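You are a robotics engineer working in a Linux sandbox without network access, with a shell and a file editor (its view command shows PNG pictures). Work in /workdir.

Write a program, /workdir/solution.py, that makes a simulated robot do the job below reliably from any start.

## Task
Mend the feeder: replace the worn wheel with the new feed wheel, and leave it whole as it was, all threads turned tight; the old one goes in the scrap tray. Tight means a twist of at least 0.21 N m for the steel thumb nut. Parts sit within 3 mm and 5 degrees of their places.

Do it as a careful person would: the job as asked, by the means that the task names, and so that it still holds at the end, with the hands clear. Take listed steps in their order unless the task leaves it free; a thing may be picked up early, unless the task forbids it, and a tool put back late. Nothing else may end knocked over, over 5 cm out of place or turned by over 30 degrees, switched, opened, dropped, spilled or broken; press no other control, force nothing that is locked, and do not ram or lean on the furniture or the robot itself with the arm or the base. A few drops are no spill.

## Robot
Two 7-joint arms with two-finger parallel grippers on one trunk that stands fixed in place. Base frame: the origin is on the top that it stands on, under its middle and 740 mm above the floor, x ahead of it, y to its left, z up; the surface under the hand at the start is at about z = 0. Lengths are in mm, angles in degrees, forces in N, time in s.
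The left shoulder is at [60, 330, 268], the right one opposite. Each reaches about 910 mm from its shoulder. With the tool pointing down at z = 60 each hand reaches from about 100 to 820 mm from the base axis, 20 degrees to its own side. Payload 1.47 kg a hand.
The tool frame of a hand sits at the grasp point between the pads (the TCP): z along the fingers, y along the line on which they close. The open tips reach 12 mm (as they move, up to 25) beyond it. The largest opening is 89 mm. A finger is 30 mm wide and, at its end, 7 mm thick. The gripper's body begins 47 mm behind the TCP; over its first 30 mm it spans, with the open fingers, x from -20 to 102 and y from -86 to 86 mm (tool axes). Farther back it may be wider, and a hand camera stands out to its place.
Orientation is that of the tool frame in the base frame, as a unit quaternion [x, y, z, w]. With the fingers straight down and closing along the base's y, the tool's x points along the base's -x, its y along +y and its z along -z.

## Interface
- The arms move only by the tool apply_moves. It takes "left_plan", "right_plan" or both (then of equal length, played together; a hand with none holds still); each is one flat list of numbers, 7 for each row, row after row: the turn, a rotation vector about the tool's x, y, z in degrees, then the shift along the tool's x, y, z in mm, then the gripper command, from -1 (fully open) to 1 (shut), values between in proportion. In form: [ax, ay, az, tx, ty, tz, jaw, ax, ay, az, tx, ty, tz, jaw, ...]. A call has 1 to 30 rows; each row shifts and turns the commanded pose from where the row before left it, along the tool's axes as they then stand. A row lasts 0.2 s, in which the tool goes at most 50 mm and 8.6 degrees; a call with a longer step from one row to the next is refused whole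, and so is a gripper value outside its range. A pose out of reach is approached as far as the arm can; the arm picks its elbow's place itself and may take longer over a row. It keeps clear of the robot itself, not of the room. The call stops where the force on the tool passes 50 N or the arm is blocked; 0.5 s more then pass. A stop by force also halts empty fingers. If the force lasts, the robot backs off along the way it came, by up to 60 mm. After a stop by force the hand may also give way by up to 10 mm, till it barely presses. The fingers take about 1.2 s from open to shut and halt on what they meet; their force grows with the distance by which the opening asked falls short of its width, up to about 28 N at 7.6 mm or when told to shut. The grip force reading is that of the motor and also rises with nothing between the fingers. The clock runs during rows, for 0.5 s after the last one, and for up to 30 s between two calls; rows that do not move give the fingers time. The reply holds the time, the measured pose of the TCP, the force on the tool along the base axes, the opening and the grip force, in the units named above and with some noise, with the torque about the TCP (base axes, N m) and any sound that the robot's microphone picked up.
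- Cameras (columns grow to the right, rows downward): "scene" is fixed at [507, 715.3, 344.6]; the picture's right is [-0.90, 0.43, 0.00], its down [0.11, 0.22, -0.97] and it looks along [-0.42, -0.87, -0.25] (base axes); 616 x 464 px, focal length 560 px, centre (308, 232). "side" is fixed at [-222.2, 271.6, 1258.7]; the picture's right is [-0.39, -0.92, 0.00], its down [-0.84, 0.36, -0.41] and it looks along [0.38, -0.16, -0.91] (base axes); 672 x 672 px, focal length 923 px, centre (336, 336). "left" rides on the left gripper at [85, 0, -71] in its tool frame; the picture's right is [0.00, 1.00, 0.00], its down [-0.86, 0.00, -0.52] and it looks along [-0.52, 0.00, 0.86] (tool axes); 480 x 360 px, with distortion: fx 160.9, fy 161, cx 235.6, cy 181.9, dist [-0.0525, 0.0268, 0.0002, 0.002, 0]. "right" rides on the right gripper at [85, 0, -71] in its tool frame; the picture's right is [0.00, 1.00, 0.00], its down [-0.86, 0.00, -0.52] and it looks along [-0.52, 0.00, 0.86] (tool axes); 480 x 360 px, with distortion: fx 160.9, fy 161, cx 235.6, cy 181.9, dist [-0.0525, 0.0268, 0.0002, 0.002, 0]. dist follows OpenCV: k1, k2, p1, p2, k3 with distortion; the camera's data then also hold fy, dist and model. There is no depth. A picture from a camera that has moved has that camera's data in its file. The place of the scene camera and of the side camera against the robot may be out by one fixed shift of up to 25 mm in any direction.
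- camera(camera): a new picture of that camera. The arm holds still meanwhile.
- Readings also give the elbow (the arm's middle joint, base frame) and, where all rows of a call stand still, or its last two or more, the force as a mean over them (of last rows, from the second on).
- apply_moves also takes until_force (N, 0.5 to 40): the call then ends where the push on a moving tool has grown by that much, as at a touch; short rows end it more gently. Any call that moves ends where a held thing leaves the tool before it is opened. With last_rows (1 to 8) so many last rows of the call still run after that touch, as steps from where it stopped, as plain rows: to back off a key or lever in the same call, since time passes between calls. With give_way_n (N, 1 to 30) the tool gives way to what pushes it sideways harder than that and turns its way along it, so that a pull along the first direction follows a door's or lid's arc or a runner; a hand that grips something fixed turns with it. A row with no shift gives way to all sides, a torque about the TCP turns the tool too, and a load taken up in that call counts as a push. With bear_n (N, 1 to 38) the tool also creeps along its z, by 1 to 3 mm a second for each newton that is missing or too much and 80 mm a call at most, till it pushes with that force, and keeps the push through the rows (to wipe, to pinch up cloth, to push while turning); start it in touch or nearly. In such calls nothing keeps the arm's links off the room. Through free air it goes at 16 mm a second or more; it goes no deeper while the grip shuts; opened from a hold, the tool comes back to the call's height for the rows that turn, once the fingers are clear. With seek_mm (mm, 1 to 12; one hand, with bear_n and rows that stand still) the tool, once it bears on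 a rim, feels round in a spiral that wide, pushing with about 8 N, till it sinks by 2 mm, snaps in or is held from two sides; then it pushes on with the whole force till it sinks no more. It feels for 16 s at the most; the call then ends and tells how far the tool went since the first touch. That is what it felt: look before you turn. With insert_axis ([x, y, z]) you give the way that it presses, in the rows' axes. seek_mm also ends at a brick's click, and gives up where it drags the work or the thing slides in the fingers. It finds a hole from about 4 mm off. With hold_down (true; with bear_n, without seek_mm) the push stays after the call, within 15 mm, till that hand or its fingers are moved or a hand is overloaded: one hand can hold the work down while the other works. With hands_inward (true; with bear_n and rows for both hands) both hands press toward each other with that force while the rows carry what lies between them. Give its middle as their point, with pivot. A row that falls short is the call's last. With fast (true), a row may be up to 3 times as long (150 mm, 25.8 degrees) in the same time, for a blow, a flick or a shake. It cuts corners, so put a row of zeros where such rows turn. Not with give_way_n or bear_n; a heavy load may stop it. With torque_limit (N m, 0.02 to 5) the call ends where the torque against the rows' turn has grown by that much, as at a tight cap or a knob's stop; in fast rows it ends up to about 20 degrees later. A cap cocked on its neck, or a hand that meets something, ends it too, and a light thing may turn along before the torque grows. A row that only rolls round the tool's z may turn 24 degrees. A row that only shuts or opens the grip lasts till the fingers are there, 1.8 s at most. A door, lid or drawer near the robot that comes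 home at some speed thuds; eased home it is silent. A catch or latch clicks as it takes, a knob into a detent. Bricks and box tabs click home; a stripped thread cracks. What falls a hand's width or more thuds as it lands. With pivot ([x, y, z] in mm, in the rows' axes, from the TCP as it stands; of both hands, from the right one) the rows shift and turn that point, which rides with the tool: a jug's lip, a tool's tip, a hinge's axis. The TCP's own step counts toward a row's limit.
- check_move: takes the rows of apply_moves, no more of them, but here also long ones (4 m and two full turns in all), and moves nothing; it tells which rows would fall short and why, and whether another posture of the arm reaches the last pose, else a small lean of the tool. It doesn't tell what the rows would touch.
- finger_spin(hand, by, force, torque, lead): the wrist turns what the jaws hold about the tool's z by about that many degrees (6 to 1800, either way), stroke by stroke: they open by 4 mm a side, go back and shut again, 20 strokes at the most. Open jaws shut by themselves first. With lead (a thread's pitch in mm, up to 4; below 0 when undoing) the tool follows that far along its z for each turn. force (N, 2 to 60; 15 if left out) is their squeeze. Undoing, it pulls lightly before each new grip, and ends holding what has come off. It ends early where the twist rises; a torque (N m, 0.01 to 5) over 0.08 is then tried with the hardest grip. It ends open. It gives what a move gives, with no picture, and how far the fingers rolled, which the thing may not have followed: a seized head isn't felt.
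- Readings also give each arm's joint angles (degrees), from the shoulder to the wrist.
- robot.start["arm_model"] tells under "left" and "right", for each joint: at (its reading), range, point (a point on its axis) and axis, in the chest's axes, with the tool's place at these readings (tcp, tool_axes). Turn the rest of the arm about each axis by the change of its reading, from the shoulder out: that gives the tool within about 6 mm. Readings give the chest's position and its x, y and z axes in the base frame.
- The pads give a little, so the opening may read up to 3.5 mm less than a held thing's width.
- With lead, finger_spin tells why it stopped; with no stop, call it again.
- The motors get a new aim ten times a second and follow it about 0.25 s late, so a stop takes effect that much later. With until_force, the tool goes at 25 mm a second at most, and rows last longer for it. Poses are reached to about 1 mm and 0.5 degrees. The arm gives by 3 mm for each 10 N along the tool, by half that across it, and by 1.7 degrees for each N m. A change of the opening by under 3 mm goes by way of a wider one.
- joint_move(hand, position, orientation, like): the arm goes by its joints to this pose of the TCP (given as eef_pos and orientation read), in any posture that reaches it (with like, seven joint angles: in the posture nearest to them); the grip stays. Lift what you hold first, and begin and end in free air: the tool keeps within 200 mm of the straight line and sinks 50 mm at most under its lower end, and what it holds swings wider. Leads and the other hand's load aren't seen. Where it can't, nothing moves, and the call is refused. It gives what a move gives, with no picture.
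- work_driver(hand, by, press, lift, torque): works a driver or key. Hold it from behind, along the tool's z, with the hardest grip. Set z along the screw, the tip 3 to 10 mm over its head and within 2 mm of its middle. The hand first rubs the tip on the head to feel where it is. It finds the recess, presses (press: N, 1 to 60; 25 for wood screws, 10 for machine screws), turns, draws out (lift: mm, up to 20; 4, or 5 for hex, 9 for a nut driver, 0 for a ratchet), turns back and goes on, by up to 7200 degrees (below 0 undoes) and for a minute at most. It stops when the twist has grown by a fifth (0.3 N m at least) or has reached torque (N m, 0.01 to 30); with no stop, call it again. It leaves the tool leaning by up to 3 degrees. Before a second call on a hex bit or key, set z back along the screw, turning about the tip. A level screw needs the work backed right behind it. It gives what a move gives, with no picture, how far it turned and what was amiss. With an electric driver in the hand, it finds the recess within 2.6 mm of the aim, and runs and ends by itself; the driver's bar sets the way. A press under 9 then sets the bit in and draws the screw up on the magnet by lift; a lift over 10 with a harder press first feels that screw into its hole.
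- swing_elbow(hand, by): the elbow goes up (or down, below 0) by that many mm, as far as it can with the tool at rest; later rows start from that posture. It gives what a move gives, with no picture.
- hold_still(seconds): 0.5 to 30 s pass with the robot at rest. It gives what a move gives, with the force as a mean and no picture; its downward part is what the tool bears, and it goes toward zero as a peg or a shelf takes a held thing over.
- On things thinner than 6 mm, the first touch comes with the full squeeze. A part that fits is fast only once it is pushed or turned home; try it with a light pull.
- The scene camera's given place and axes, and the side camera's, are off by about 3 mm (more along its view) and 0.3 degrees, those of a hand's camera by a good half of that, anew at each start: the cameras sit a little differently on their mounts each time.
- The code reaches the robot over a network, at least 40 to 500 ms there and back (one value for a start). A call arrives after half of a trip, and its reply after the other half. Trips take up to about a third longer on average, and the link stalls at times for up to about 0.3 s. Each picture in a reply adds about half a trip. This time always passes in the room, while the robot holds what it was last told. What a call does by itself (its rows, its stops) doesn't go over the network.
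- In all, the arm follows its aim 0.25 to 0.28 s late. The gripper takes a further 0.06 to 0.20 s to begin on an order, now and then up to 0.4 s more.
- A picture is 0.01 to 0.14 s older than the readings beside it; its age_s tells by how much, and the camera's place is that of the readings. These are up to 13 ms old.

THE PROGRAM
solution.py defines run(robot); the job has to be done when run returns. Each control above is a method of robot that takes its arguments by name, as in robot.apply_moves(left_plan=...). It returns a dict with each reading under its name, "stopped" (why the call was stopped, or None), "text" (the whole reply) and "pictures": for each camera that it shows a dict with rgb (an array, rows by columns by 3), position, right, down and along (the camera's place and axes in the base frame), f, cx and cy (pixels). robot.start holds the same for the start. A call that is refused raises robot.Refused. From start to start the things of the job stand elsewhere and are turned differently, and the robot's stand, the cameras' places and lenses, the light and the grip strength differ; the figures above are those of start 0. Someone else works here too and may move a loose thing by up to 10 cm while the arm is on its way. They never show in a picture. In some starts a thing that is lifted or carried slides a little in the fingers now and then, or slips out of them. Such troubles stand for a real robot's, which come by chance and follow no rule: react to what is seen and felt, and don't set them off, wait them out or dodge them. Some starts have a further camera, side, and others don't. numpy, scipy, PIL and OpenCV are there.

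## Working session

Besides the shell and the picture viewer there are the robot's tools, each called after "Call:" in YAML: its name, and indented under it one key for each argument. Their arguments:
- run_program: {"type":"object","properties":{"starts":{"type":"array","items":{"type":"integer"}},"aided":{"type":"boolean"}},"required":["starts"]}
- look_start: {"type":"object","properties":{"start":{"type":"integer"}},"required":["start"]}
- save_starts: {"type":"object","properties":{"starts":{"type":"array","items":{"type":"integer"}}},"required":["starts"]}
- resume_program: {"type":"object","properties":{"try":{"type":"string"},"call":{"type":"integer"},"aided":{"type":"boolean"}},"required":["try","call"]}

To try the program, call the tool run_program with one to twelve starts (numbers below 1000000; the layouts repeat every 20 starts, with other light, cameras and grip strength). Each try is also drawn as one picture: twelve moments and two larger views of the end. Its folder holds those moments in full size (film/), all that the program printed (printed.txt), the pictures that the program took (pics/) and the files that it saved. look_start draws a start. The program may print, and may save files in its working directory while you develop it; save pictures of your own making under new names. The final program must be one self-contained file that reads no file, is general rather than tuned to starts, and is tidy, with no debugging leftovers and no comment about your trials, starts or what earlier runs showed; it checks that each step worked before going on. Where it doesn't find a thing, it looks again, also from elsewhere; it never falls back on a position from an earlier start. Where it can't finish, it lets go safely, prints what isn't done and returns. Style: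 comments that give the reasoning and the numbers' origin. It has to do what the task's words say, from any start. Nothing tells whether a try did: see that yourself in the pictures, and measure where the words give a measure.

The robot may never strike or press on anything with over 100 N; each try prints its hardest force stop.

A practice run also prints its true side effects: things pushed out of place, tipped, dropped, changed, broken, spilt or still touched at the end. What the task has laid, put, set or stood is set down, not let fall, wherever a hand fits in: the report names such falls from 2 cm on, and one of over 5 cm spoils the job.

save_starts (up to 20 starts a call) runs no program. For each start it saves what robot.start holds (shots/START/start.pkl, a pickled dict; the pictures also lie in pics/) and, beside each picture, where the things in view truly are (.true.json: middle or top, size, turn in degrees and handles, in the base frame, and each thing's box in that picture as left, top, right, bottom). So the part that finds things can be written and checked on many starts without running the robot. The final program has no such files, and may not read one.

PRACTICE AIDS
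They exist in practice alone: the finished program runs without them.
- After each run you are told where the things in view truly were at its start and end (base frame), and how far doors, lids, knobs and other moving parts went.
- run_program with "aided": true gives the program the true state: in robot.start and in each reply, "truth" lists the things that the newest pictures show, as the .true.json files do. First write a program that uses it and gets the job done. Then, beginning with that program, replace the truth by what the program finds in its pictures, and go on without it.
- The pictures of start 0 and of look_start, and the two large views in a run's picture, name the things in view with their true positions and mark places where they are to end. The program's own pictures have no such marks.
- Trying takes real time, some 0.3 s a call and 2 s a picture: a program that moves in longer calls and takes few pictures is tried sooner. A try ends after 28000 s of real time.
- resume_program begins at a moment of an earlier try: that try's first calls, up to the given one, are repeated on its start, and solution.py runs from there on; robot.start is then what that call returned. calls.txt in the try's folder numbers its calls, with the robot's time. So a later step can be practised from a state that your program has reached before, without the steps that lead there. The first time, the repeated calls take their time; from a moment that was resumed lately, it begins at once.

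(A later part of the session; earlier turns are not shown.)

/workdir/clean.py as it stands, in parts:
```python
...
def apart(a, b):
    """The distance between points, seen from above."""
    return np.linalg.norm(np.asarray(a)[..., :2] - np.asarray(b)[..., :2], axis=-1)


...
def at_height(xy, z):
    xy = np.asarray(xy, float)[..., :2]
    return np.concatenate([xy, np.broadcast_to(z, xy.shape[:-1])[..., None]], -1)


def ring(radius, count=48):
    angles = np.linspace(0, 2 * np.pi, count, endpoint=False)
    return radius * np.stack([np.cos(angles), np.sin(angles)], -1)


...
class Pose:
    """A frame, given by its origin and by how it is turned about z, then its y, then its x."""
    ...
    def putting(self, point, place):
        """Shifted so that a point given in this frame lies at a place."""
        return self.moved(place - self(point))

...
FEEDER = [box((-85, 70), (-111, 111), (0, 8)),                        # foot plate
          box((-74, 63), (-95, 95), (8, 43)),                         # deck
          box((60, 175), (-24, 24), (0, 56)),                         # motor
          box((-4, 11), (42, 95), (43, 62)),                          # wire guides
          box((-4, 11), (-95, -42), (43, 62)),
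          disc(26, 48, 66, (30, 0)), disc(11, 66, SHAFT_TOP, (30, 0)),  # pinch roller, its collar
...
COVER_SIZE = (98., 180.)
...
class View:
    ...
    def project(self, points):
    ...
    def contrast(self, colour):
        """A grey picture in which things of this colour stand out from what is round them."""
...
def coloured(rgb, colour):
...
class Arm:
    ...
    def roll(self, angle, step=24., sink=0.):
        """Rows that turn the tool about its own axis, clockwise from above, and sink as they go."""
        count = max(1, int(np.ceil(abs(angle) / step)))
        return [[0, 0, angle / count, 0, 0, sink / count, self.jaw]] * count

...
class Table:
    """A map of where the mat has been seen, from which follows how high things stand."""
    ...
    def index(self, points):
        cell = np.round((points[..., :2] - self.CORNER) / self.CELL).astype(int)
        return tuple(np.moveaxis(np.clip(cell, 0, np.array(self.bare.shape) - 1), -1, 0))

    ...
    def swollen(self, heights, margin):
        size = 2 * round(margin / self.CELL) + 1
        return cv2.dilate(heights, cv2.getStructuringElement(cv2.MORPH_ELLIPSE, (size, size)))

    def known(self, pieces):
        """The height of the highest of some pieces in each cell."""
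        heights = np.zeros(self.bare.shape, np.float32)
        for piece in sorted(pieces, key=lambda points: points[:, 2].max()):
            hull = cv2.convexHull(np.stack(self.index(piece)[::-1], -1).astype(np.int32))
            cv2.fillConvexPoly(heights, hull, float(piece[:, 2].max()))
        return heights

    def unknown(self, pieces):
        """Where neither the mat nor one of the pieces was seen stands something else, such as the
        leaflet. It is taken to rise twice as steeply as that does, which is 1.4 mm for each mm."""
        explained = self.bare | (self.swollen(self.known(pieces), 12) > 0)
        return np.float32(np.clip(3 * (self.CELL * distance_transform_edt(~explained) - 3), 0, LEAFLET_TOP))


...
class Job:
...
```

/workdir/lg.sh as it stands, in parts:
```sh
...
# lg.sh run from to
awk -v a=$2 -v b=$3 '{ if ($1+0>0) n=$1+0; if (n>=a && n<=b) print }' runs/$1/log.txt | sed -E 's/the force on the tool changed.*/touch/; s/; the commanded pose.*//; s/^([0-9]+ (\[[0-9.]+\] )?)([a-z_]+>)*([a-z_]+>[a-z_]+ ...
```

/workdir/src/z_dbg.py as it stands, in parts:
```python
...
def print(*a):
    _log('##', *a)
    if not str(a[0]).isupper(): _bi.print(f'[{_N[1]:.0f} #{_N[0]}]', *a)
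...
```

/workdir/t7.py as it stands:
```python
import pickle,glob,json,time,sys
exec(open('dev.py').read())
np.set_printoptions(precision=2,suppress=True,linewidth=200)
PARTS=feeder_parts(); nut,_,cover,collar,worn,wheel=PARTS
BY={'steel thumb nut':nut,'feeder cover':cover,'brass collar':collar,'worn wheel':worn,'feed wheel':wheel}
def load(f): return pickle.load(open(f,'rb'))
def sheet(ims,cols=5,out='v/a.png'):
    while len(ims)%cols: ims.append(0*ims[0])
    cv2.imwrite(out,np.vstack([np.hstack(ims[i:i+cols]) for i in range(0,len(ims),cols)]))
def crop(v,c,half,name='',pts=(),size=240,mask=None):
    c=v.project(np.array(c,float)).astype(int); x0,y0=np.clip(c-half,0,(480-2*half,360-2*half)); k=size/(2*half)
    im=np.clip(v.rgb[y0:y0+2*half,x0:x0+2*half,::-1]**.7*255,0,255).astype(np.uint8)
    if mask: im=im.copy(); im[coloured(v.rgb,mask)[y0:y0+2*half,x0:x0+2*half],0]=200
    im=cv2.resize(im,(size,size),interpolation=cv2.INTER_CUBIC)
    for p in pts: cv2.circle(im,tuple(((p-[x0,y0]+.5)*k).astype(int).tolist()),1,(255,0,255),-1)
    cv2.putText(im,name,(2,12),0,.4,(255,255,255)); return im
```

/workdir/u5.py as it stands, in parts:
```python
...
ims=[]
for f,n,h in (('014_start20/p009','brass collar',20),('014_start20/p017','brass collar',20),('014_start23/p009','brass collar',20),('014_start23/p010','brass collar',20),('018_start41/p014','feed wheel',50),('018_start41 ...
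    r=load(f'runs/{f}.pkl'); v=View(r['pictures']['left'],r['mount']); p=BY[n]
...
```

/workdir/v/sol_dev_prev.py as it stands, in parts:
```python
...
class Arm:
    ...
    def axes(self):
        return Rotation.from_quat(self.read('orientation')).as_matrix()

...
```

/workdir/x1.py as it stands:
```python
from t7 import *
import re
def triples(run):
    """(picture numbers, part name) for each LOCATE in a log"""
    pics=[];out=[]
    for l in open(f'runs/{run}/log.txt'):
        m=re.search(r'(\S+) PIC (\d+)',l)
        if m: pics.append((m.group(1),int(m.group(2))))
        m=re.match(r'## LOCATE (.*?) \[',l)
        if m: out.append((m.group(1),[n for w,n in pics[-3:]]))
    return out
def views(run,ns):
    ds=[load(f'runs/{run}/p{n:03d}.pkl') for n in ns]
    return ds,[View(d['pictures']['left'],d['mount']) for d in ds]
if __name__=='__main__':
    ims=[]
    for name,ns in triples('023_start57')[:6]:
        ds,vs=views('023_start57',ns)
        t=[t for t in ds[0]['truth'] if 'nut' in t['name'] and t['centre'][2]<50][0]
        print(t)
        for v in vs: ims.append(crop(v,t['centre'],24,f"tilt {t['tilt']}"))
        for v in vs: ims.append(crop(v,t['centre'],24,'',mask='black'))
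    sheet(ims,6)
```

```bash
cd /workdir; cat > x3.py <<'E'
from x1 import *
cases=[('022_start61',6,(13,42)),('022_start61',87,(-17,-51)),('022_start62',6,(21,4)),('022_start62',78,(-50,188)),('022_start68',6,(-31,-137)),('022_start64',69,(3,-44))]
ims=[]
for run,n,xy in cases:
    ds,vs=views(run,[n,n+1,n+2]); F=Pose(ds[0]['feeder'][0],axes=ds[0]['feeder'][1])
    t=min((t for d in ds for t in d['truth'] if 'nut' in t['name']),key=lambda t:apart(t['centre'],F((*xy,0))))
    for v in vs: ims.append(crop(v,t['centre'],50,f"{run[-2:]} tilt {t['tilt']}"))
    for v in vs: ims.append(crop(v,t['centre'],50,'',mask='black'))
sheet(ims,6)
E
python3 x3.py
```

```text
(no output)
```

View /workdir/v/a.png

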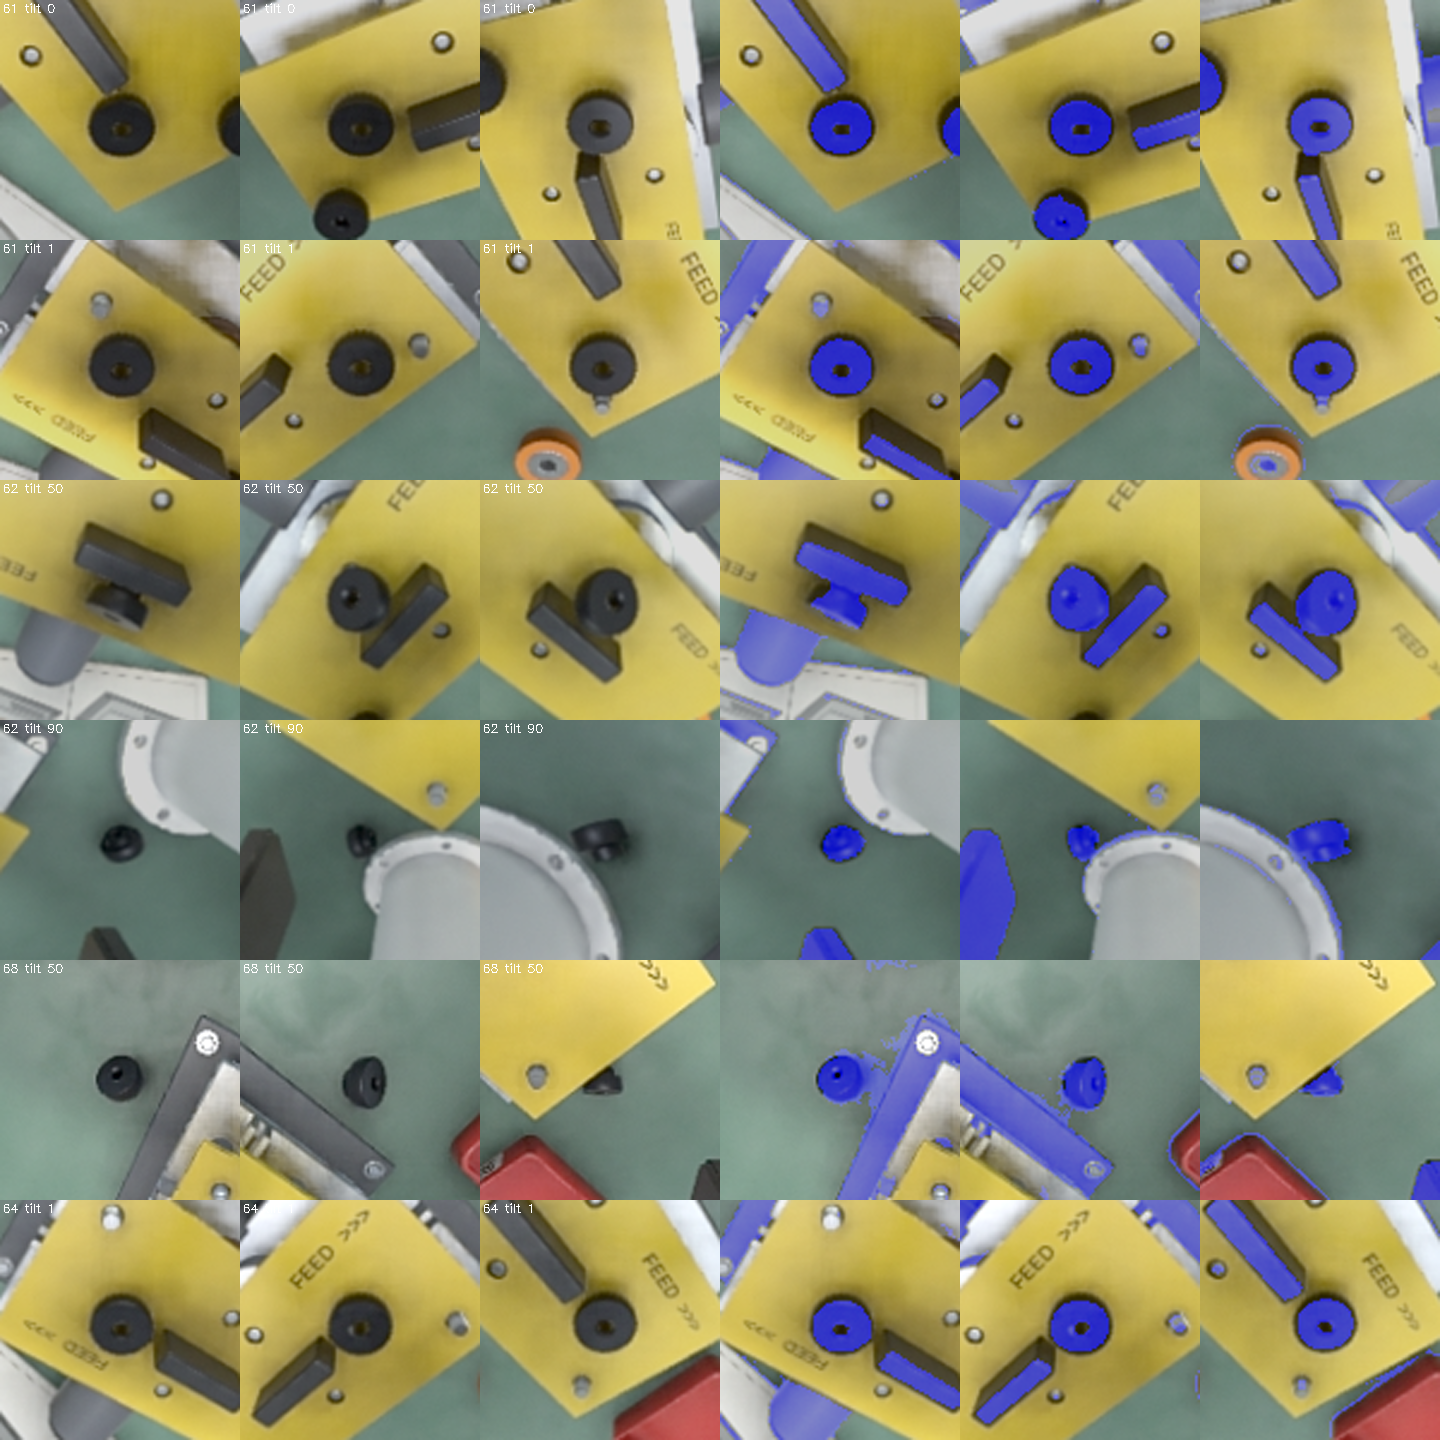

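```bash
cd /workdir; f(){ n=$(grep -n -m$3 "did not come to bear" runs/$1/log.txt | tail -1 | cut -d: -f1); sed -n "$((n-$2)),$((n+1))p" runs/$1/log.txt | grep -v CHK | sed -E 's/the force on the tool changed.*/touch/; s/^([0-9]+ (\[[0-9.]+\] )?)([a-z_]+>)*([a-z_]+>[a-z_]+>[a-z_]+)/\1\4/' | cut -c1-170; echo; }; f 022_start61 22 1; f 022_start62 18 1; f 022_start64 18 1; grep -E "Trouble|RESULT|DROP" runs/022_start64/log.txt | tail -32 | cut -c1-100
```

```text
558 [1259.0] look_from>travel>move [223.6, 232.4, 241.0] h229.2 tl [ 0.4 -0.3] F [0.0, -0.3, -0.3] Tz -0.01 w 88.8 g 0.0  
559 locate>look_from>look PIC 176 [(' cover', 168, 228, 17, -90, 4), (' wheel', 161, 31, 9, -168, 0), ('collar', 270, 180, 75, -90, 0), ('collar', 323, 180, 75, -90, 0), 
560 [1262.5] look_from>travel>move [223.1, 231.9, 239.9] h-30.4 tl [-0.2  0.1] F [0.1, 0.3, -0.2] Tz 0.01 w 88.8 g 0.0  
561 locate>look_from>look PIC 177 [(' cover', 168, 228, 17, -90, 4), (' wheel', 161, 31, 9, -168, 0), ('collar', 270, 180, 75, -90, 0), ('collar', 323, 180, 75, -90, 0), 
562 [1266.0] look_from>travel>move [223.8, 233.2, 240.3] h69.5 tl [0.  0.2] F [-0.8, 0.5, 0.1] Tz 0.0 w 88.8 g 0.1  
563 locate>look_from>look PIC 178 [(' cover', 168, 228, 17, -90, 4), (' wheel', 161, 31, 9, -168, 0), ('collar', 270, 180, 75, -90, 0), ('collar', 323, 180, 75, -90, 0), 
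## LOCATE cover [165. 230.   8.] [166.74 229.18  14.78] 13 173 0.85
566 [1274.3] rescue>travel>move [128.6, 197.2, 239.3] h-89.7 tl [12.6 13.2] F [-0.1, 0.0, 0.2] Tz -0.01 w 25.3 g 0.1  
567 [1275.3] rescue>travel>move [125.5, 197.6, 171.5] h-89.4 tl [12.1 13.7] F [-0.5, 0.7, 0.3] Tz 0.01 w 25.3 g 0.0  
568 [1277.8] reach_round>settle>move [145.7, 213.7, 90.9] h-88.5 tl [11.7 13.5] F [0.6, 0.4, 0.2] Tz 0.01 w 25.3 g 0.1  
569 [1278.6] reach_round>settle>move [146.2, 216.3, 90.7] h-89.4 tl [12.5 13.1] F [0.3, 0.7, -0.5] Tz -0.04 w 25.3 g 0.1  
570 [1282.8] take>reach_round>feel [159.0, 227.2, 46.2] h-89.3 tl [12.3 13.3] F [0.9, -0.7, 1.1] Tz 0.0 w 25.3 g 0.2  
571 [1283.8] reach_round>settle>move [155.4, 227.2, 45.4] h-89.3 tl [11.9 13.3] F [0.5, -0.1, 0.7] Tz -0.02 w 26.1 g 0.5  
572 [1284.8] reach_round>settle>move [156.4, 226.8, 45.4] h-89.4 tl [12.5 13.7] F [0.3, -0.3, -0.5] Tz 0.01 w 25.5 g 0.1  
573 [1286.2] take>close_on>jaws [155.9, 227.0, 46.1] h-89.5 tl [12.2 13.7] F [0.8, 2.3, 2.7] Tz -0.04 w 13.2 g 25.9  
574 [1292.8] rescue>take>feel [129.6, 201.1, 159.6] h-89.3 tl [12.5 13.4] F [-0.1, 0.3, -2.2] Tz 0.0 w 12.2 g 25.8  
575 [1294.0] rescue>take>feel [128.2, 199.2, 167.2] h-89.4 tl [12.4 13.3] F [-0.5, 0.8, -2.3] Tz 0.01 w 12.2 g 25.7  
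577 [1300.4] park>travel>move [279.2, 449.0, 169.7] h109.3 tl [  4.8 -14.5] F [-0.1, 0.2, -2.2] Tz 0.01 w 12.2 g 26.4  
578 [1302.1] park>set_down>move [291.3, 424.3, 66.0] h109.2 tl [  5.4 -14.6] F [1.3, -0.6, 0.2] Tz 0.01 w 12.2 g 25.6  
579 [1305.0] park>set_down>feel [292.1, 417.4, 45.9] h109.2 tl [  5.4 -14.6] F [0.1, 0.1, -2.1] Tz 0.0 w 12.2 g 26.0 STOP row 11 (left hand): touch
580 [1306.1] park>set_down>feel [292.3, 416.6, 45.7] h109.3 tl [  5.4 -14.3] F [0.3, -0.6, -1.6] Tz 0.0 w 12.2 g 25.9 STOP row 3 (left hand): touch
## Trouble: the cover did not come to bear where it should.
581 [1307.0] test>recover>jaws [292.4, 416.7, 45.8] h109.3 tl [  5.4 -14.3] F [0.4, -0.9, -2.6] Tz -0.01 w 12.2 g 25.6  

973 [2191.7] look_from>travel>move [115.8, 147.7, 170.3] h-73.1 tl [0.2 0. ] F [-0.7, 1.0, 0.4] Tz 0.0 w 88.4 g 0.0  {'head pan, tilt': [-11.1, 71.1]}
974 locate>look_from>look PIC 262 [(' cover', 194, 130, 97, -90, 1), (' wheel', 81, 138, 9, 165, 180), ('mb nut', 143, 317, 13, 153, 90), ('mb nut', 217, 133, 96, -113, 1
975 [2195.3] look_from>travel>move [114.8, 148.4, 170.4] h26.9 tl [0.2 0.3] F [-0.1, 0.2, 0.2] Tz 0.01 w 88.4 g 0.1  {'head pan, tilt': [-11.1, 71.1]}
976 locate>look_from>look PIC 263 [(' cover', 194, 130, 97, -90, 1), (' wheel', 81, 138, 9, 165, 180), ('mb nut', 143, 317, 13, 153, 90), ('mb nut', 217, 133, 96, -113, 1
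## LOCATE feed wheel [ 85. 140.  28.] [ 80.25 137.3   11.41] 14 -176 0.96
978 [2200.4] rescue>travel>move [74.6, 137.3, 170.8] h3.7 tl [14.6  0.7] F [-0.4, -0.1, -0.6] Tz 0.0 w 65.5 g 0.2  {'head pan, tilt': [-11.1, 71.1]}
979 [2203.0] reach_round>settle>move [75.8, 137.8, 63.7] h4.1 tl [14.7  1.3] F [-0.9, 0.7, 0.6] Tz 0.0 w 65.5 g 0.1  {'head pan, tilt': [-11.1, 71.1]}
980 [2203.9] reach_round>settle>move [75.8, 136.8, 63.1] h4.1 tl [14.6  1.2] F [0.1, 0.0, 0.6] Tz -0.03 w 65.5 g 0.0  {'head pan, tilt': [-11.1, 71.1]}
981 [2206.9] take>reach_round>feel [76.8, 135.8, 27.4] h4.1 tl [14.6  1.2] F [1.2, 0.4, -0.1] Tz 0.0 w 65.5 g 0.0  {'head pan, tilt': [-11.1, 71.1]}
982 [2207.8] reach_round>settle>move [75.8, 137.5, 28.3] h3.5 tl [15.1  0.8] F [0.1, 0.2, 0.6] Tz 0.02 w 65.5 g 0.1  {'head pan, tilt': [-11.1, 71.1]}
983 [2209.8] take>close_on>jaws [75.6, 137.4, 28.5] h3.5 tl [15.   0.6] F [-0.3, 0.1, -0.6] Tz -0.01 w 50.9 g 19.8  {'head pan, tilt': [-11.1, 71.1]}
984 [2216.5] rescue>take>feel [74.7, 138.0, 146.5] h3.5 tl [15.   0.6] F [0.5, -0.2, -1.6] Tz -0.03 w 50.9 g 19.7  {'head pan, tilt': [-11.1, 71.1]}
985 [2217.4] rescue>take>feel [74.7, 138.0, 149.9] h3.6 tl [15.   0.7] F [-0.2, 1.0, -1.5] Tz 0.0 w 50.9 g 19.9  {'head pan, tilt': [-11.1, 71.1]}
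986 [2218.4] choose>rise>move [74.5, 137.8, 169.8] h3.5 tl [15.   0.6] F [-0.7, 0.3, -1.3] Tz 0.02 w 50.9 g 19.9  {'head pan, tilt': [-11.1, 71.1]}
988 [2221.8] park>travel>move [320.8, 7.2, 171.0] h-51.2 tl [ 0.9 -1. ] F [-0.8, -0.5, -1.3] Tz 0.02 w 50.4 g 18.9  {'head pan, tilt': [-11.1, 71.1]}
989 [2223.5] park>set_down>move [318.3, 4.3, 58.7] h-51.2 tl [ 0.9 -1.2] F [-0.5, -0.2, -1.3] Tz -0.04 w 50.4 g 18.7  {'head pan, tilt': [-11.1, 71.1]}
990 [2226.2] park>set_down>feel [318.7, 4.6, 39.7] h-51.2 tl [ 0.9 -1. ] F [-0.2, 1.2, 1.5] Tz -0.01 w 50.4 g 18.6 STOP row 10 (left hand): touch
991 [2227.7] park>set_down>feel [318.7, 4.6, 39.7] h-51.2 tl [ 0.9 -1.2] F [-0.4, 0.0, 0.4] Tz -0.03 w 50.4 g 18.3 STOP row 4 (left hand): touch
## Trouble: the feed wheel did not come to bear where it should.
992 [2228.6] test>recover>jaws [318.7, 4.6, 39.7] h-51.2 tl [ 0.9 -1.2] F [0.1, 0.8, 0.9] Tz 0.02 w 50.4 g 18.8  {'head pan, tilt': [-11.1, 71.1]}

693 [1486.2] rescue>travel>move [372.4, 378.6, 170.8] h-80.6 tl [0.1 0.1] F [-0.2, -0.1, 0.7] Tz 0.0 w 26.3 g 0.1  
694 [1487.5] reach_round>settle>move [372.0, 379.4, 69.3] h-81.1 tl [-0.2  0.1] F [-0.2, 0.3, 0.0] Tz 0.0 w 26.3 g 0.0  
695 [1488.4] reach_round>settle>move [372.6, 378.3, 68.0] h-81.1 tl [-0.   0.2] F [1.3, 0.0, -0.3] Tz 0.01 w 26.3 g 0.1  
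696 [1491.3] take>reach_round>feel [371.5, 377.1, 37.0] h-81.1 tl [-0.   0.2] F [0.0, -0.7, -0.5] Tz -0.03 w 26.3 g 0.1  
697 [1492.3] reach_round>settle>move [372.4, 377.6, 36.7] h-80.8 tl [ 0.2 -0.1] F [-0.8, -0.2, -0.6] Tz 0.03 w 26.3 g 0.0  
698 [1493.8] take>close_on>jaws [372.1, 377.9, 36.9] h-80.7 tl [ 0.3 -0.2] F [1.2, 0.2, 0.5] Tz 0.07 w 11.9 g 26.9  
699 [1500.3] rescue>take>feel [371.8, 378.3, 150.2] h-80.7 tl [ 0.3 -0.2] F [-0.9, 0.9, -1.7] Tz -0.01 w 11.9 g 26.5  
## Trouble: the cover cannot be got to lie as it has to.
700 [1501.3] test>recover>jaws [371.7, 378.3, 150.3] h-80.7 tl [ 0.2 -0.1] F [-0.6, -1.1, -2.1] Tz 0.02 w 11.9 g 26.9  
701 [1502.8] test>recover>feel [371.0, 377.9, 169.9] h-80.7 tl [ 0.3 -0.2] F [0.3, -0.8, -1.9] Tz 0.0 w 11.9 g 26.7  
702 [1504.5] recover>unfold>unfold [370.6, 379.3, 350.8] h-80.7 tl [ 0.1 -0.1] F [0.9, 0.4, -2.0] Tz 0.01 w 11.9 g 27.1  
703 [1505.5] recover>unfold>unfold [371.2, 376.7, 350.8] h-80.7 tl [ 0.2 -0.1] F [0.2, 0.4, -2.5] Tz 0.0 w 11.9 g 26.4  
704 [1508.5] recover>unfold>unfold [289.7, 99.1, 350.1] h-0.2 tl [-0.  -0.3] F [-0.6, -0.3, -3.3] Tz -0.01 w 11.9 g 27.0  
706 [1512.0] park>travel>move [376.5, 382.4, 353.2] h-80.9 tl [ 0.2 -0.1] F [1.7, -0.3, -2.0] Tz 0.01 w 11.9 g 27.0  
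707 [1514.5] park>travel>move [375.1, 378.6, 168.4] h-80.9 tl [0.2 0. ] F [-0.1, 0.4, -2.5] Tz 0.0 w 11.9 g 27.0  
708 [1516.2] park>set_down>move [377.7, 379.6, 64.3] h-81.2 tl [-0.2 -0. ] F [0.4, 0.2, -2.5] Tz 0.02 w 11.9 g 26.9  
709 [1519.0] park>set_down>feel [375.5, 378.1, 44.4] h-81.2 tl [-0.2 -0.1] F [-0.1, -0.6, -2.6] Tz 0.03 w 11.9 g 26.4 STOP row 10 (left hand): touch
710 [1520.2] park>set_down>feel [375.7, 378.1, 44.4] h-81.3 tl [-0.2 -0.1] F [-0.1, 0.5, -1.9] Tz 0.03 w 11.9 g 27.0 STOP row 3 (left hand): touch
## Trouble: the cover did not come to bear where it should.
## RESULT cover False 630

## Trouble: the first thumb nut is nowhere to be seen.
## Trouble: the first thumb nut is nowhere to be seen.
## RESULT first thumb nut False 369
## DROP second thumb nut [  2.33 -41.24 131.14]
## Trouble: the part slipped in the fingers.
## Trouble: the hand has no way to get there for the second thumb nut.
## Trouble: the hand has no way to get there for the second thumb nut.
## RESULT second thumb nut False 221
## DROP cover [ -5.84  -5.03 128.06]
## Trouble: the part slipped in the fingers.
## Trouble: the cover cannot be got to lie as it has to.
## Trouble: the cover did not come to bear where it should.
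## RESULT cover False 630
## Trouble: the cover did not come to bear where it should.
## Trouble: the part slipped in the fingers.
## DROP collar [-76.23  25.15 129.37]
## RESULT collar True 10
## Trouble: the hand has no way to get there for the collar.
## Trouble: the hand has no way to get there for the collar.
## Trouble: the hand has no way to get there for the collar.
## DROP worn wheel [-53.76   4.42 141.15]
## Trouble: the hand has no way to get there for the worn wheel.
## Trouble: the hand has no way to get there for the worn wheel.
## Trouble: the hand has no way to get there for the worn wheel.
## RESULT worn wheel False 21
## DROP feed wheel [ 19.83 -42.21 144.33]
## Trouble: the feed wheel did not come to bear where it should.
## Trouble: the feed wheel did not come to bear where it should.
## Trouble: the feed wheel did not come to bear where it should.
## RESULT feed wheel False 143
## Trouble: the feed wheel did not come to bear where it should.
## Trouble: the feed wheel did not come to bear where it should.
```

```bash
cd /workdir; cat > x4.py <<'E'
from x1 import *
def rims_of(part):
    if part.is_cover:
        a,b=np.array(COVER_SIZE)/2
        corners=np.array([(a,-b),(a,b),(-a,b),(-a,-b)])
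        xy=np.vstack([np.linspace(p,q,9) for p,q in zip(corners,np.roll(corners,-1,0))])
        return np.array([at_height(xy,z) for z in (0,4)]),at_height(np.repeat(ring(1,4),9,0),0)
    return part.points.reshape(-1,24,3),at_height(ring(1,24),0)
def silhouettes(view,part,middles,axes):
    rims,normals=part.rims
    rims=rims-part.middle
    to_eye=((view.place-middles)[:,None]@axes)-rims[0]
    outward=normals*np.abs(to_eye[...,2:])
    outward[...,2]=-np.sign(to_eye[...,2])*np.sum(to_eye*normals,-1)
    points=rims[np.einsum('mnk,rnk->mnr',outward,rims).argmax(-1),np.arange(len(normals))]
    return view.project(middles[:,None]+points@axes.transpose(0,2,1))
def sample(im,px):
    px=px.astype(np.float32); return cv2.remap(im,px[...,0],px[...,1],cv2.INTER_LINEAR)
def field(view,part,blur):
    c=cv2.GaussianBlur(np.float32(view.contrast(part.colour)),(0,0),blur)
    g=-np.stack(np.gradient(c)[::-1],-1)
    k=2*int(2*blur+1)+1
    return g/(cv2.dilate(np.linalg.norm(g,axis=-1),np.ones((k,k)))+EPS/blur)[...,None]
EPS=.004
def scores(views,fields,masks,part,middles,axes):
    total=0;seen=0
    for view,f,mask in zip(views,fields,masks):
        a=silhouettes(view,part,middles,axes); b=np.roll(a,1,1)
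        mid=(a+b)/2; centre=mid.mean(1,keepdims=True)
        n=(a-b)[...,::-1]*(1,-1); n*=np.sign(np.sum(n*(mid-centre),(1,2),keepdims=True))
        s=np.maximum(np.sum(sample(f,mid)*n,-1),0)*sample(mask,.72*mid+.28*centre)
        total=total+s.sum(1)/(np.linalg.norm(n,axis=-1).sum(1)+1e-6)
    return total/len(views)
def search(views,masks,part,seeds,rng):
    masks=[cv2.GaussianBlur(np.float32(m),(0,0),.7) for m in masks]
    votes=np.mean([sample(cv2.GaussianBlur(m,(0,0),.3*part.radius),v.project(seeds)) for v,m in zip(views,masks)],0).ravel()
    w=votes.astype(float)**4+1e-12
    middles=seeds.reshape(-1,3)[rng.choice(len(w),4000,p=w/w.sum())]
    turns=Rotation.random(len(middles),rng)
    if part.is_cover: turns=Rotation.from_rotvec(rng.normal(0,(.3,.3,0),(4000,3)))*Rotation.from_rotvec(rng.uniform(0,(0,0,6.3),(4000,3)))
    big=max(1,part.radius/26)
    for keep,blur,step,gens in ((200,2.5*big,4*big,5),(50,1.5*big**.5,2*big**.5,6),(12,.8,1,8),(4,.8,.4,6)):
        fields=[field(v,part,blur) for v in views]
        s=scores(views,fields,masks,part,middles,turns.as_matrix())
        best=np.argsort(-s)[:keep]; middles,turns,s=middles[best],turns[best],s[best]
        kids=1000//keep if keep>20 else 40
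        for _ in range(gens):
            parent=np.repeat(np.arange(keep),kids)
            d=rng.normal(0,step,(len(parent),6))*rng.uniform(0,1,(len(parent),1)); d[::kids]=0
            m=middles[parent]+d[:,:3]; t=Rotation.from_rotvec(d[:,3:]*2/part.radius)*turns[parent]
            s=scores(views,fields,masks,part,m,t.as_matrix())
            best=np.arange(keep)*kids+s.reshape(keep,kids).argmax(1)
            middles,turns,s=m[best],t[best],s[best]
    i=s.argmax()
    return Pose((0,0,0),axes=turns[i].as_matrix()).putting(part.middle,middles[i]),s[i]
for p in PARTS: p.rims=rims_of(p)
NAME={'first thumb nut':'steel thumb nut','second thumb nut':'steel thumb nut','cover':'feeder cover','collar':'brass collar','worn wheel':'worn wheel','feed wheel':'feed wheel'}
def true_pose(t,part):
    return np.array(t['centre']),t['tilt']
def cases():
    out=[]
    for run in sorted(glob.glob('runs/02[1-9]_*')):
        run=run[5:]; last=None
        try: T=triples(run)
        except FileNotFoundError: continue
        for name,ns in T:
            d=load(f'runs/{run}/p{ns[0]:03d}.pkl'); 
            if 'truth' not in d: continue
            ds=[load(f'runs/{run}/p{n:03d}.pkl') for n in ns]
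            F=Pose(d['feeder'][0],axes=d['feeder'][1])
            idx=[p.name for p in PARTS].index(name)
            others=[np.array(q[1][0]) for i,q in enumerate(d['parts']) if i!=idx and q[1] and q[0]!='lost' and PARTS[i].colour==PARTS[idx].colour]+[F((30,0,0))]*(name=='collar')
            ts=[t for e in ds for t in e['truth'] if t['name']==NAME[name] and all(apart(t['centre'],o)>4 for o in others)]
            ts.sort(key=lambda t:apart(t['centre'],d['pose'][0]))
            t=ts[0] if ts else None
            near=t is not None and apart(t['centre'],d['pose'][0])<150
            key=(name,tuple(np.round(np.array(t['centre'])/3)) if t else None,t and t['tilt'],near)
            if key in [o[4] for o in out if o[0]==run]: continue
            out.append((run,name,ns,t,key))
    return out
if __name__=='__main__':
    C=cases(); pickle.dump(C,open('v/cases.pkl','wb')); print(len(C))
    import collections; print(collections.Counter((c[1],c[4][3]) for c in C))
E
python3 x4.py
cat > x5.py <<'E'
from x4 import *
C=load('v/cases.pkl'); sel=sys.argv[1]
def setup(run,ns,name):
    ds,vs=views(run,ns); d=ds[0]
    job=Job.__new__(Job); job.parts=PARTS; job.table=Table(); job.table.bare=load(f'runs/{run}/end.pkl')['bare']
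    P=lambda q: q and Pose(q[0],axes=q[1])
    job.feeder,job.tray=P(d['feeder']),P(d['tray'])
    for p,(s,q) in zip(PARTS,d['parts']): p.state,p.pose=s,P(q)
    return job,vs,next(p for p in PARTS if p.name==name),d
for run,name,ns,t,key in C:
    if sel not in name: continue
    job,vs,part,d=setup(run,ns,name); t0=time.time()
    table,pieces=job.table,job.pieces(); heights=table.known(pieces)
    low,high=-table.swollen(-heights,part.radius),table.swollen(heights,part.radius)
    ok=(table.unknown(pieces)<25)&(low<120); ok[1::2]=False; ok[:,1::2]=False
    rng=np.random.default_rng(0)
    z=rng.uniform(low[ok]+2,np.minimum(high[ok],120)+min(part.radius,26)+3,(8,ok.sum()))
    seeds=at_height(np.broadcast_to(table.cells[ok],(*z.shape,2)),z).reshape(-1,8,3)
    seeds=seeds.reshape(-1,3); seeds=seeds[:len(seeds)//1000*1000].reshape(-1,1000,3)
    masks=[]
    alike=[job.feeder(FEEDER[6])]*(name=='collar')+[p.pose(p.solid[-1] if p.is_cover else p.points) for p in PARTS if p is not part and p.state in('mounted','loose','astray') and (p.colour==part.colour or p.is_wheel and part.is_wheel or p.is_cover and part.is_nut)]
    for v in vs:
        m=np.uint8(coloured(v.rgb,part.colour))
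        if part.is_nut: m[195:,:190]=0; m[195:,285:]=0
        for pts in alike: cv2.fillConvexPoly(m,cv2.convexHull(np.int32(np.round(v.project(pts)))),0)
        masks.append(m)
    pose,s=search(vs,masks,part,seeds,rng)
    c=pose((0,0,part.points[:,2].max()/2))
    print(run,name[-9:],ns[0],'near' if key[3] else 'far ',t and np.array(t['centre']).astype(int),t and t['tilt'],'|','%.2f'%s,'tilt %.0f'%pose.tilt,'err',t and (c-t['centre']).round(1) if t else c.round(),'%.1fs'%(time.time()-t0),flush=True)
E
python3 x5.py nut
```

```text
99
Counter({('first thumb nut', np.True_): 22, ('collar', np.True_): 21, ('cover', np.True_): 18, ('worn wheel', np.True_): 10, ('second thumb nut', np.True_): 10, ('feed wheel', np.True_): 9, ('first thumb nut', np.False_): 4, ('collar', np.False_): 3, ('worn wheel', np.False_): 2})
022_start61 thumb nut 6 near [307 222  97] 0 | 0.67 tilt 151 err [-0.   1.9  4.7] 1.0s
022_start61 thumb nut 15 far  [307 222  97] 0 | 0.36 tilt 97 err [ -25.3 -145.7  -54.9] 1.0s
022_start61 thumb nut 87 near [276 129  97] 1 | 0.71 tilt 146 err [ 1.3 -1.1  4.6] 0.8s
022_start61 thumb nut 102 near [307 222  96] 1 | 0.59 tilt 145 err [2.1 1.6 4. ] 0.8s
022_start62 thumb nut 6 near [214 133 100] 50 | 0.45 tilt 61 err [-0.4 -0.1 -2.2] 1.0s
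022_start62 thumb nut 42 far  [214 133 100] 50 | 0.32 tilt 88 err [-452.6  356.4  -88. ] 0.9s
022_start62 thumb nut 78 near [215 133  99] 51 | 0.61 tilt 93 err [-72.7 182.9 -88.1] 0.8s
022_start62 thumb nut 81 near [143 317  13] 90 | 0.53 tilt 89 err [-1.3 -0.1 -1.6] 0.9s
022_start64 thumb nut 6 far  [159 -95   8] 180 | 0.47 tilt 162 err [ 0.6  0.1 -0.8] 1.5s
022_start64 thumb nut 69 near [296  86  97] 1 | 0.69 tilt 146 err [ 1.9 -1.1  4.7] 1.5s
022_start64 thumb nut 78 near [159 -95   8] 180 | 0.80 tilt 154 err [-0.7  0.1 -0.9] 0.9s
022_start64 thumb nut 81 near [281 281   8] 180 | 0.79 tilt 16 err [ 1.3  0.3 -6.7] 0.9s
022_start64 thumb nut 84 near [346 292   8] 180 | 0.81 tilt 158 err [ 1.4 -0.1 -0.8] 0.9s
022_start64 thumb nut 87 near [291 285   8] 180 | 0.79 tilt 163 err [ 0.3 -0.6 -1.2] 0.9s
022_start68 thumb nut 6 near [312 -57  11] 50 | 0.68 tilt 55 err [-0.8  0.3  0.6] 0.9s
022_start68 thumb nut 9 near [199  94   8] 0 | 0.79 tilt 153 err [-0.1 -1.4  4.7] 0.9s
022_start68 thumb nut 12 near [337 247  11] 50 | 0.72 tilt 60 err [-0.4 -0.  -0.7] 1.0s
022_start68 thumb nut 15 near [186  98   8] 0 | 0.79 tilt 157 err [0.3 0.2 4.2] 1.0s
022_start68 thumb nut 18 near [350 248  13] 90 | 0.57 tilt 89 err [-1.  -0.8 -2.7] 1.0s
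022_start68 thumb nut 21 far  [350 248  13] 90 | 0.62 tilt 147 err [-1.7  2.   0.5] 1.0s
022_start68 thumb nut 81 near [470 150   8] 0 | 0.70 tilt 156 err [-1.1  0.3  5.7] 0.9s
023_start57 thumb nut 6 near [344 318  11] 50 | 0.77 tilt 56 err [-0.   0.8 -2.1] 0.8s
023_start57 thumb nut 9 near [353 291   8] 0 | 0.76 tilt 151 err [-0.9  1.4  4. ] 1.0s
023_start57 thumb nut 12 near [350 291  11] 50 | 0.74 tilt 59 err [ 0.2  0.4 -1.8] 0.9s
023_start57 thumb nut 15 near [352 288   8] 0 | 0.76 tilt 151 err [-0.9  1.2  4. ] 1.0s
023_start57 thumb nut 18 near [354 281   8] 0 | 0.73 tilt 12 err [-0.   0.4 -2. ] 1.1s
023_start57 thumb nut 27 near [348 289  11] 50 | 0.75 tilt 56 err [-0.2  0.2 -1.7] 1.0s
023_start57 thumb nut 30 near [348 290   8] 0 | 0.77 tilt 149 err [-0.6  1.   3.3] 0.9s
023_start57 thumb nut 33 near [410 280   8] 0 | 0.80 tilt 156 err [-0.4  0.8  3.7] 1.1s
023_start57 thumb nut 39 near [348 289   8] 0 | 0.75 tilt 149 err [-0.1  1.5  3.8] 1.0s
023_start57 thumb nut 42 near [344 286   8] 0 | 0.75 tilt 151 err [-1.   1.4  3.7] 1.3s
023_start57 thumb nut 45 near [344 287   8] 0 | 0.75 tilt 145 err [-0.9  1.2  3.6] 1.4s
023_start57 thumb nut 48 near [351 292  13] 90 | 0.65 tilt 91 err [-1.   0.3 -2.6] 1.2s
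023_start57 thumb nut 51 near [358 296   8] 0 | 0.77 tilt 25 err [ 0.7 -1.1 -0.9] 1.4s
023_start57 thumb nut 60 near [353 277  11] 50 | 0.76 tilt 58 err [ 0.1  0.2 -0.9] 1.3s
023_start57 thumb nut 66 near [357 280   8] 0 | 0.71 tilt 24 err [-1.3 -0.1 -1.2] 0.9s
```

```bash
cd /workdir; cat > x6.py <<'E'
from x4 import *
from scipy.optimize import minimize
C=load('v/cases.pkl')
def prep(sel):
    out=[]
    for run,name,ns,t,key in C:
        if sel not in name or not key[3]: continue
        if t['centre'][2]>20 and t['tilt']>2: continue
        ds,vs=views(run,ns); part=next(p for p in PARTS if p.name==name)
        masks=[np.ones((360,480),np.float32)]*3
        out.append((run,ns,t,vs,[field(v,part,.8) for v in vs],masks,part))
    return out
rng=np.random.default_rng(0)
def best(c,h,z=None):
    run,ns,t,vs,f,m,part=c
    x=np.zeros((24,4)); x[:,:3]=t['centre']; x[:,3]=np.arange(24)*15
    for step in (1.5,1,.5,.3,.2,.1):
        k=len(x); x=np.repeat(x,300//k,0); x+=rng.normal(0,(step,step,0,step*8),x.shape)
        ax=Rotation.from_euler('ZY',np.c_[x[:,3],np.full(len(x),t['tilt'])],degrees=True).as_matrix()
        mid=x[:,:3]+ax@(part.middle-(0,0,h/2))
        s=scores(vs,f,m,part,mid,ax); x=x[np.argsort(-s)[:6]]
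    return s.max()
if __name__=='__main__':
    cs=prep('nut')[::2]
    print([c[2]['tilt'] for c in cs])
    for r,b,top,rn,z0 in [(14,6,16,8.5,0),(13.5,6,16,8.5,0),(13,6,16,8.5,0),(12.5,6,16,8.5,0),(13.2,7,16,8.5,0),(13.2,7,15,8.5,0),(13.2,6,15,8.5,0),(13.2,8,15,8.5,0),(13.2,7,15,7.5,0),(13.2,7,15,9.5,0),(13.5,7,15,8,.5),(13.7,7.5,14.5,8,.5)]:
        for p in PARTS[:2]: p.rims=(np.array([at_height(ring(q,24),z) for q,z in((r,b),(r,top),(rn,z0))]),p.rims[1])
        s=np.array([best(c,16) for c in cs]); print(r,b,top,rn,z0,s.mean().round(3),s)
    for sel,R,H in(('collar',11,17),('wheel',26,18)):
        cs=prep(sel)[::2]; print([c[2]['tilt'] for c in cs])
        for dr,dz in((0,0),(.5,0),(.5,.5),(.5,1),(1,.5),(1,1),(0,1),(1.5,1)):
            for p in PARTS[3:]: p.rims=(np.array([at_height(ring(R-dr,24),z) for z in(dz,H-dz)]),p.rims[1])
            s=np.array([best(c,H) for c in cs]); print(sel,dr,dz,s.mean().round(3),s)
E
python3 x6.py
```

```text
[0, 1, 1, 180, 180, 0, 0, 0, 0, 0, 50, 0, 0, 90, 50]
14 6 16 8.5 0 0.713 [0.59 0.6  0.64 0.78 0.79 0.75 0.75 0.7  0.72 0.71 0.74 0.76 0.72 0.72 0.73]
13.5 6 16 8.5 0 0.74 [0.67 0.67 0.73 0.8  0.81 0.79 0.78 0.68 0.73 0.73 0.78 0.72 0.73 0.74 0.76]
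13 6 16 8.5 0 0.717 [0.68 0.69 0.75 0.76 0.77 0.76 0.75 0.61 0.68 0.69 0.79 0.63 0.69 0.73 0.76]
12.5 6 16 8.5 0 0.65 [0.63 0.62 0.69 0.67 0.67 0.68 0.66 0.54 0.61 0.61 0.77 0.56 0.61 0.71 0.73]
13.2 7 16 8.5 0 0.723 [0.67 0.69 0.73 0.78 0.79 0.77 0.75 0.63 0.69 0.69 0.8  0.65 0.69 0.75 0.77]
13.2 7 15 8.5 0 0.731 [0.71 0.73 0.77 0.77 0.77 0.77 0.76 0.62 0.69 0.7  0.8  0.65 0.7  0.75 0.77]
13.2 6 15 8.5 0 0.743 [0.73 0.73 0.79 0.76 0.77 0.79 0.78 0.64 0.71 0.72 0.8  0.68 0.72 0.75 0.77]
13.2 8 15 8.5 0 0.712 [0.68 0.71 0.74 0.75 0.76 0.75 0.74 0.59 0.67 0.67 0.8  0.62 0.67 0.75 0.77]
13.2 7 15 7.5 0 0.729 [0.71 0.72 0.77 0.76 0.77 0.77 0.76 0.62 0.69 0.7  0.79 0.65 0.7  0.76 0.76]
13.2 7 15 9.5 0 0.732 [0.71 0.74 0.77 0.76 0.77 0.77 0.76 0.62 0.69 0.7  0.8  0.65 0.7  0.74 0.78]
13.5 7 15 8 0.5 0.755 [0.73 0.74 0.78 0.8  0.81 0.8  0.79 0.67 0.73 0.73 0.79 0.72 0.73 0.75 0.77]
13.7 7.5 14.5 8 0.5 0.763 [0.74 0.76 0.79 0.8  0.81 0.8  0.8  0.69 0.74 0.73 0.79 0.75 0.74 0.74 0.76]
[90, 90, 90, 90, 0, 90, 180, 180, 180]
collar 0 0 0.707 [0.74 0.77 0.78 0.78 0.14 0.78 0.78 0.79 0.8 ]
collar 0.5 0 0.729 [0.78 0.79 0.8  0.8  0.14 0.8  0.8  0.81 0.83]
collar 0.5 0.5 0.736 [0.79 0.8  0.81 0.81 0.14 0.81 0.8  0.82 0.83]
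collar 0.5 1 0.735 [0.79 0.8  0.81 0.81 0.14 0.8  0.81 0.82 0.83]
collar 1 0.5 0.734 [0.81 0.8  0.82 0.81 0.16 0.82 0.78 0.79 0.81]
collar 1 1 0.725 [0.8  0.8  0.81 0.81 0.14 0.81 0.77 0.79 0.8 ]
collar 0 1 0.725 [0.76 0.78 0.79 0.8  0.16 0.79 0.81 0.82 0.82]
collar 1.5 1 0.692 [0.79 0.78 0.78 0.79 0.14 0.79 0.7  0.72 0.74]
[0, 0, 180, 0, 180, 0, 0]
wheel 0 0 0.781 [0.71 0.72 0.85 0.79 0.78 0.82 0.79]
wheel 0.5 0 0.826 [0.8  0.82 0.86 0.82 0.81 0.85 0.83]
wheel 0.5 0.5 0.836 [0.83 0.84 0.85 0.83 0.82 0.85 0.83]
wheel 0.5 1 0.843 [0.85 0.86 0.84 0.84 0.82 0.85 0.84]
wheel 1 0.5 0.845 [0.88 0.89 0.81 0.84 0.82 0.84 0.84]
wheel 1 1 0.845 [0.9  0.9  0.79 0.83 0.82 0.83 0.84]
wheel 0 1 0.81 [0.76 0.78 0.86 0.82 0.8  0.84 0.81]
wheel 1.5 1 0.816 [0.89 0.89 0.72 0.81 0.79 0.8  0.81]
```

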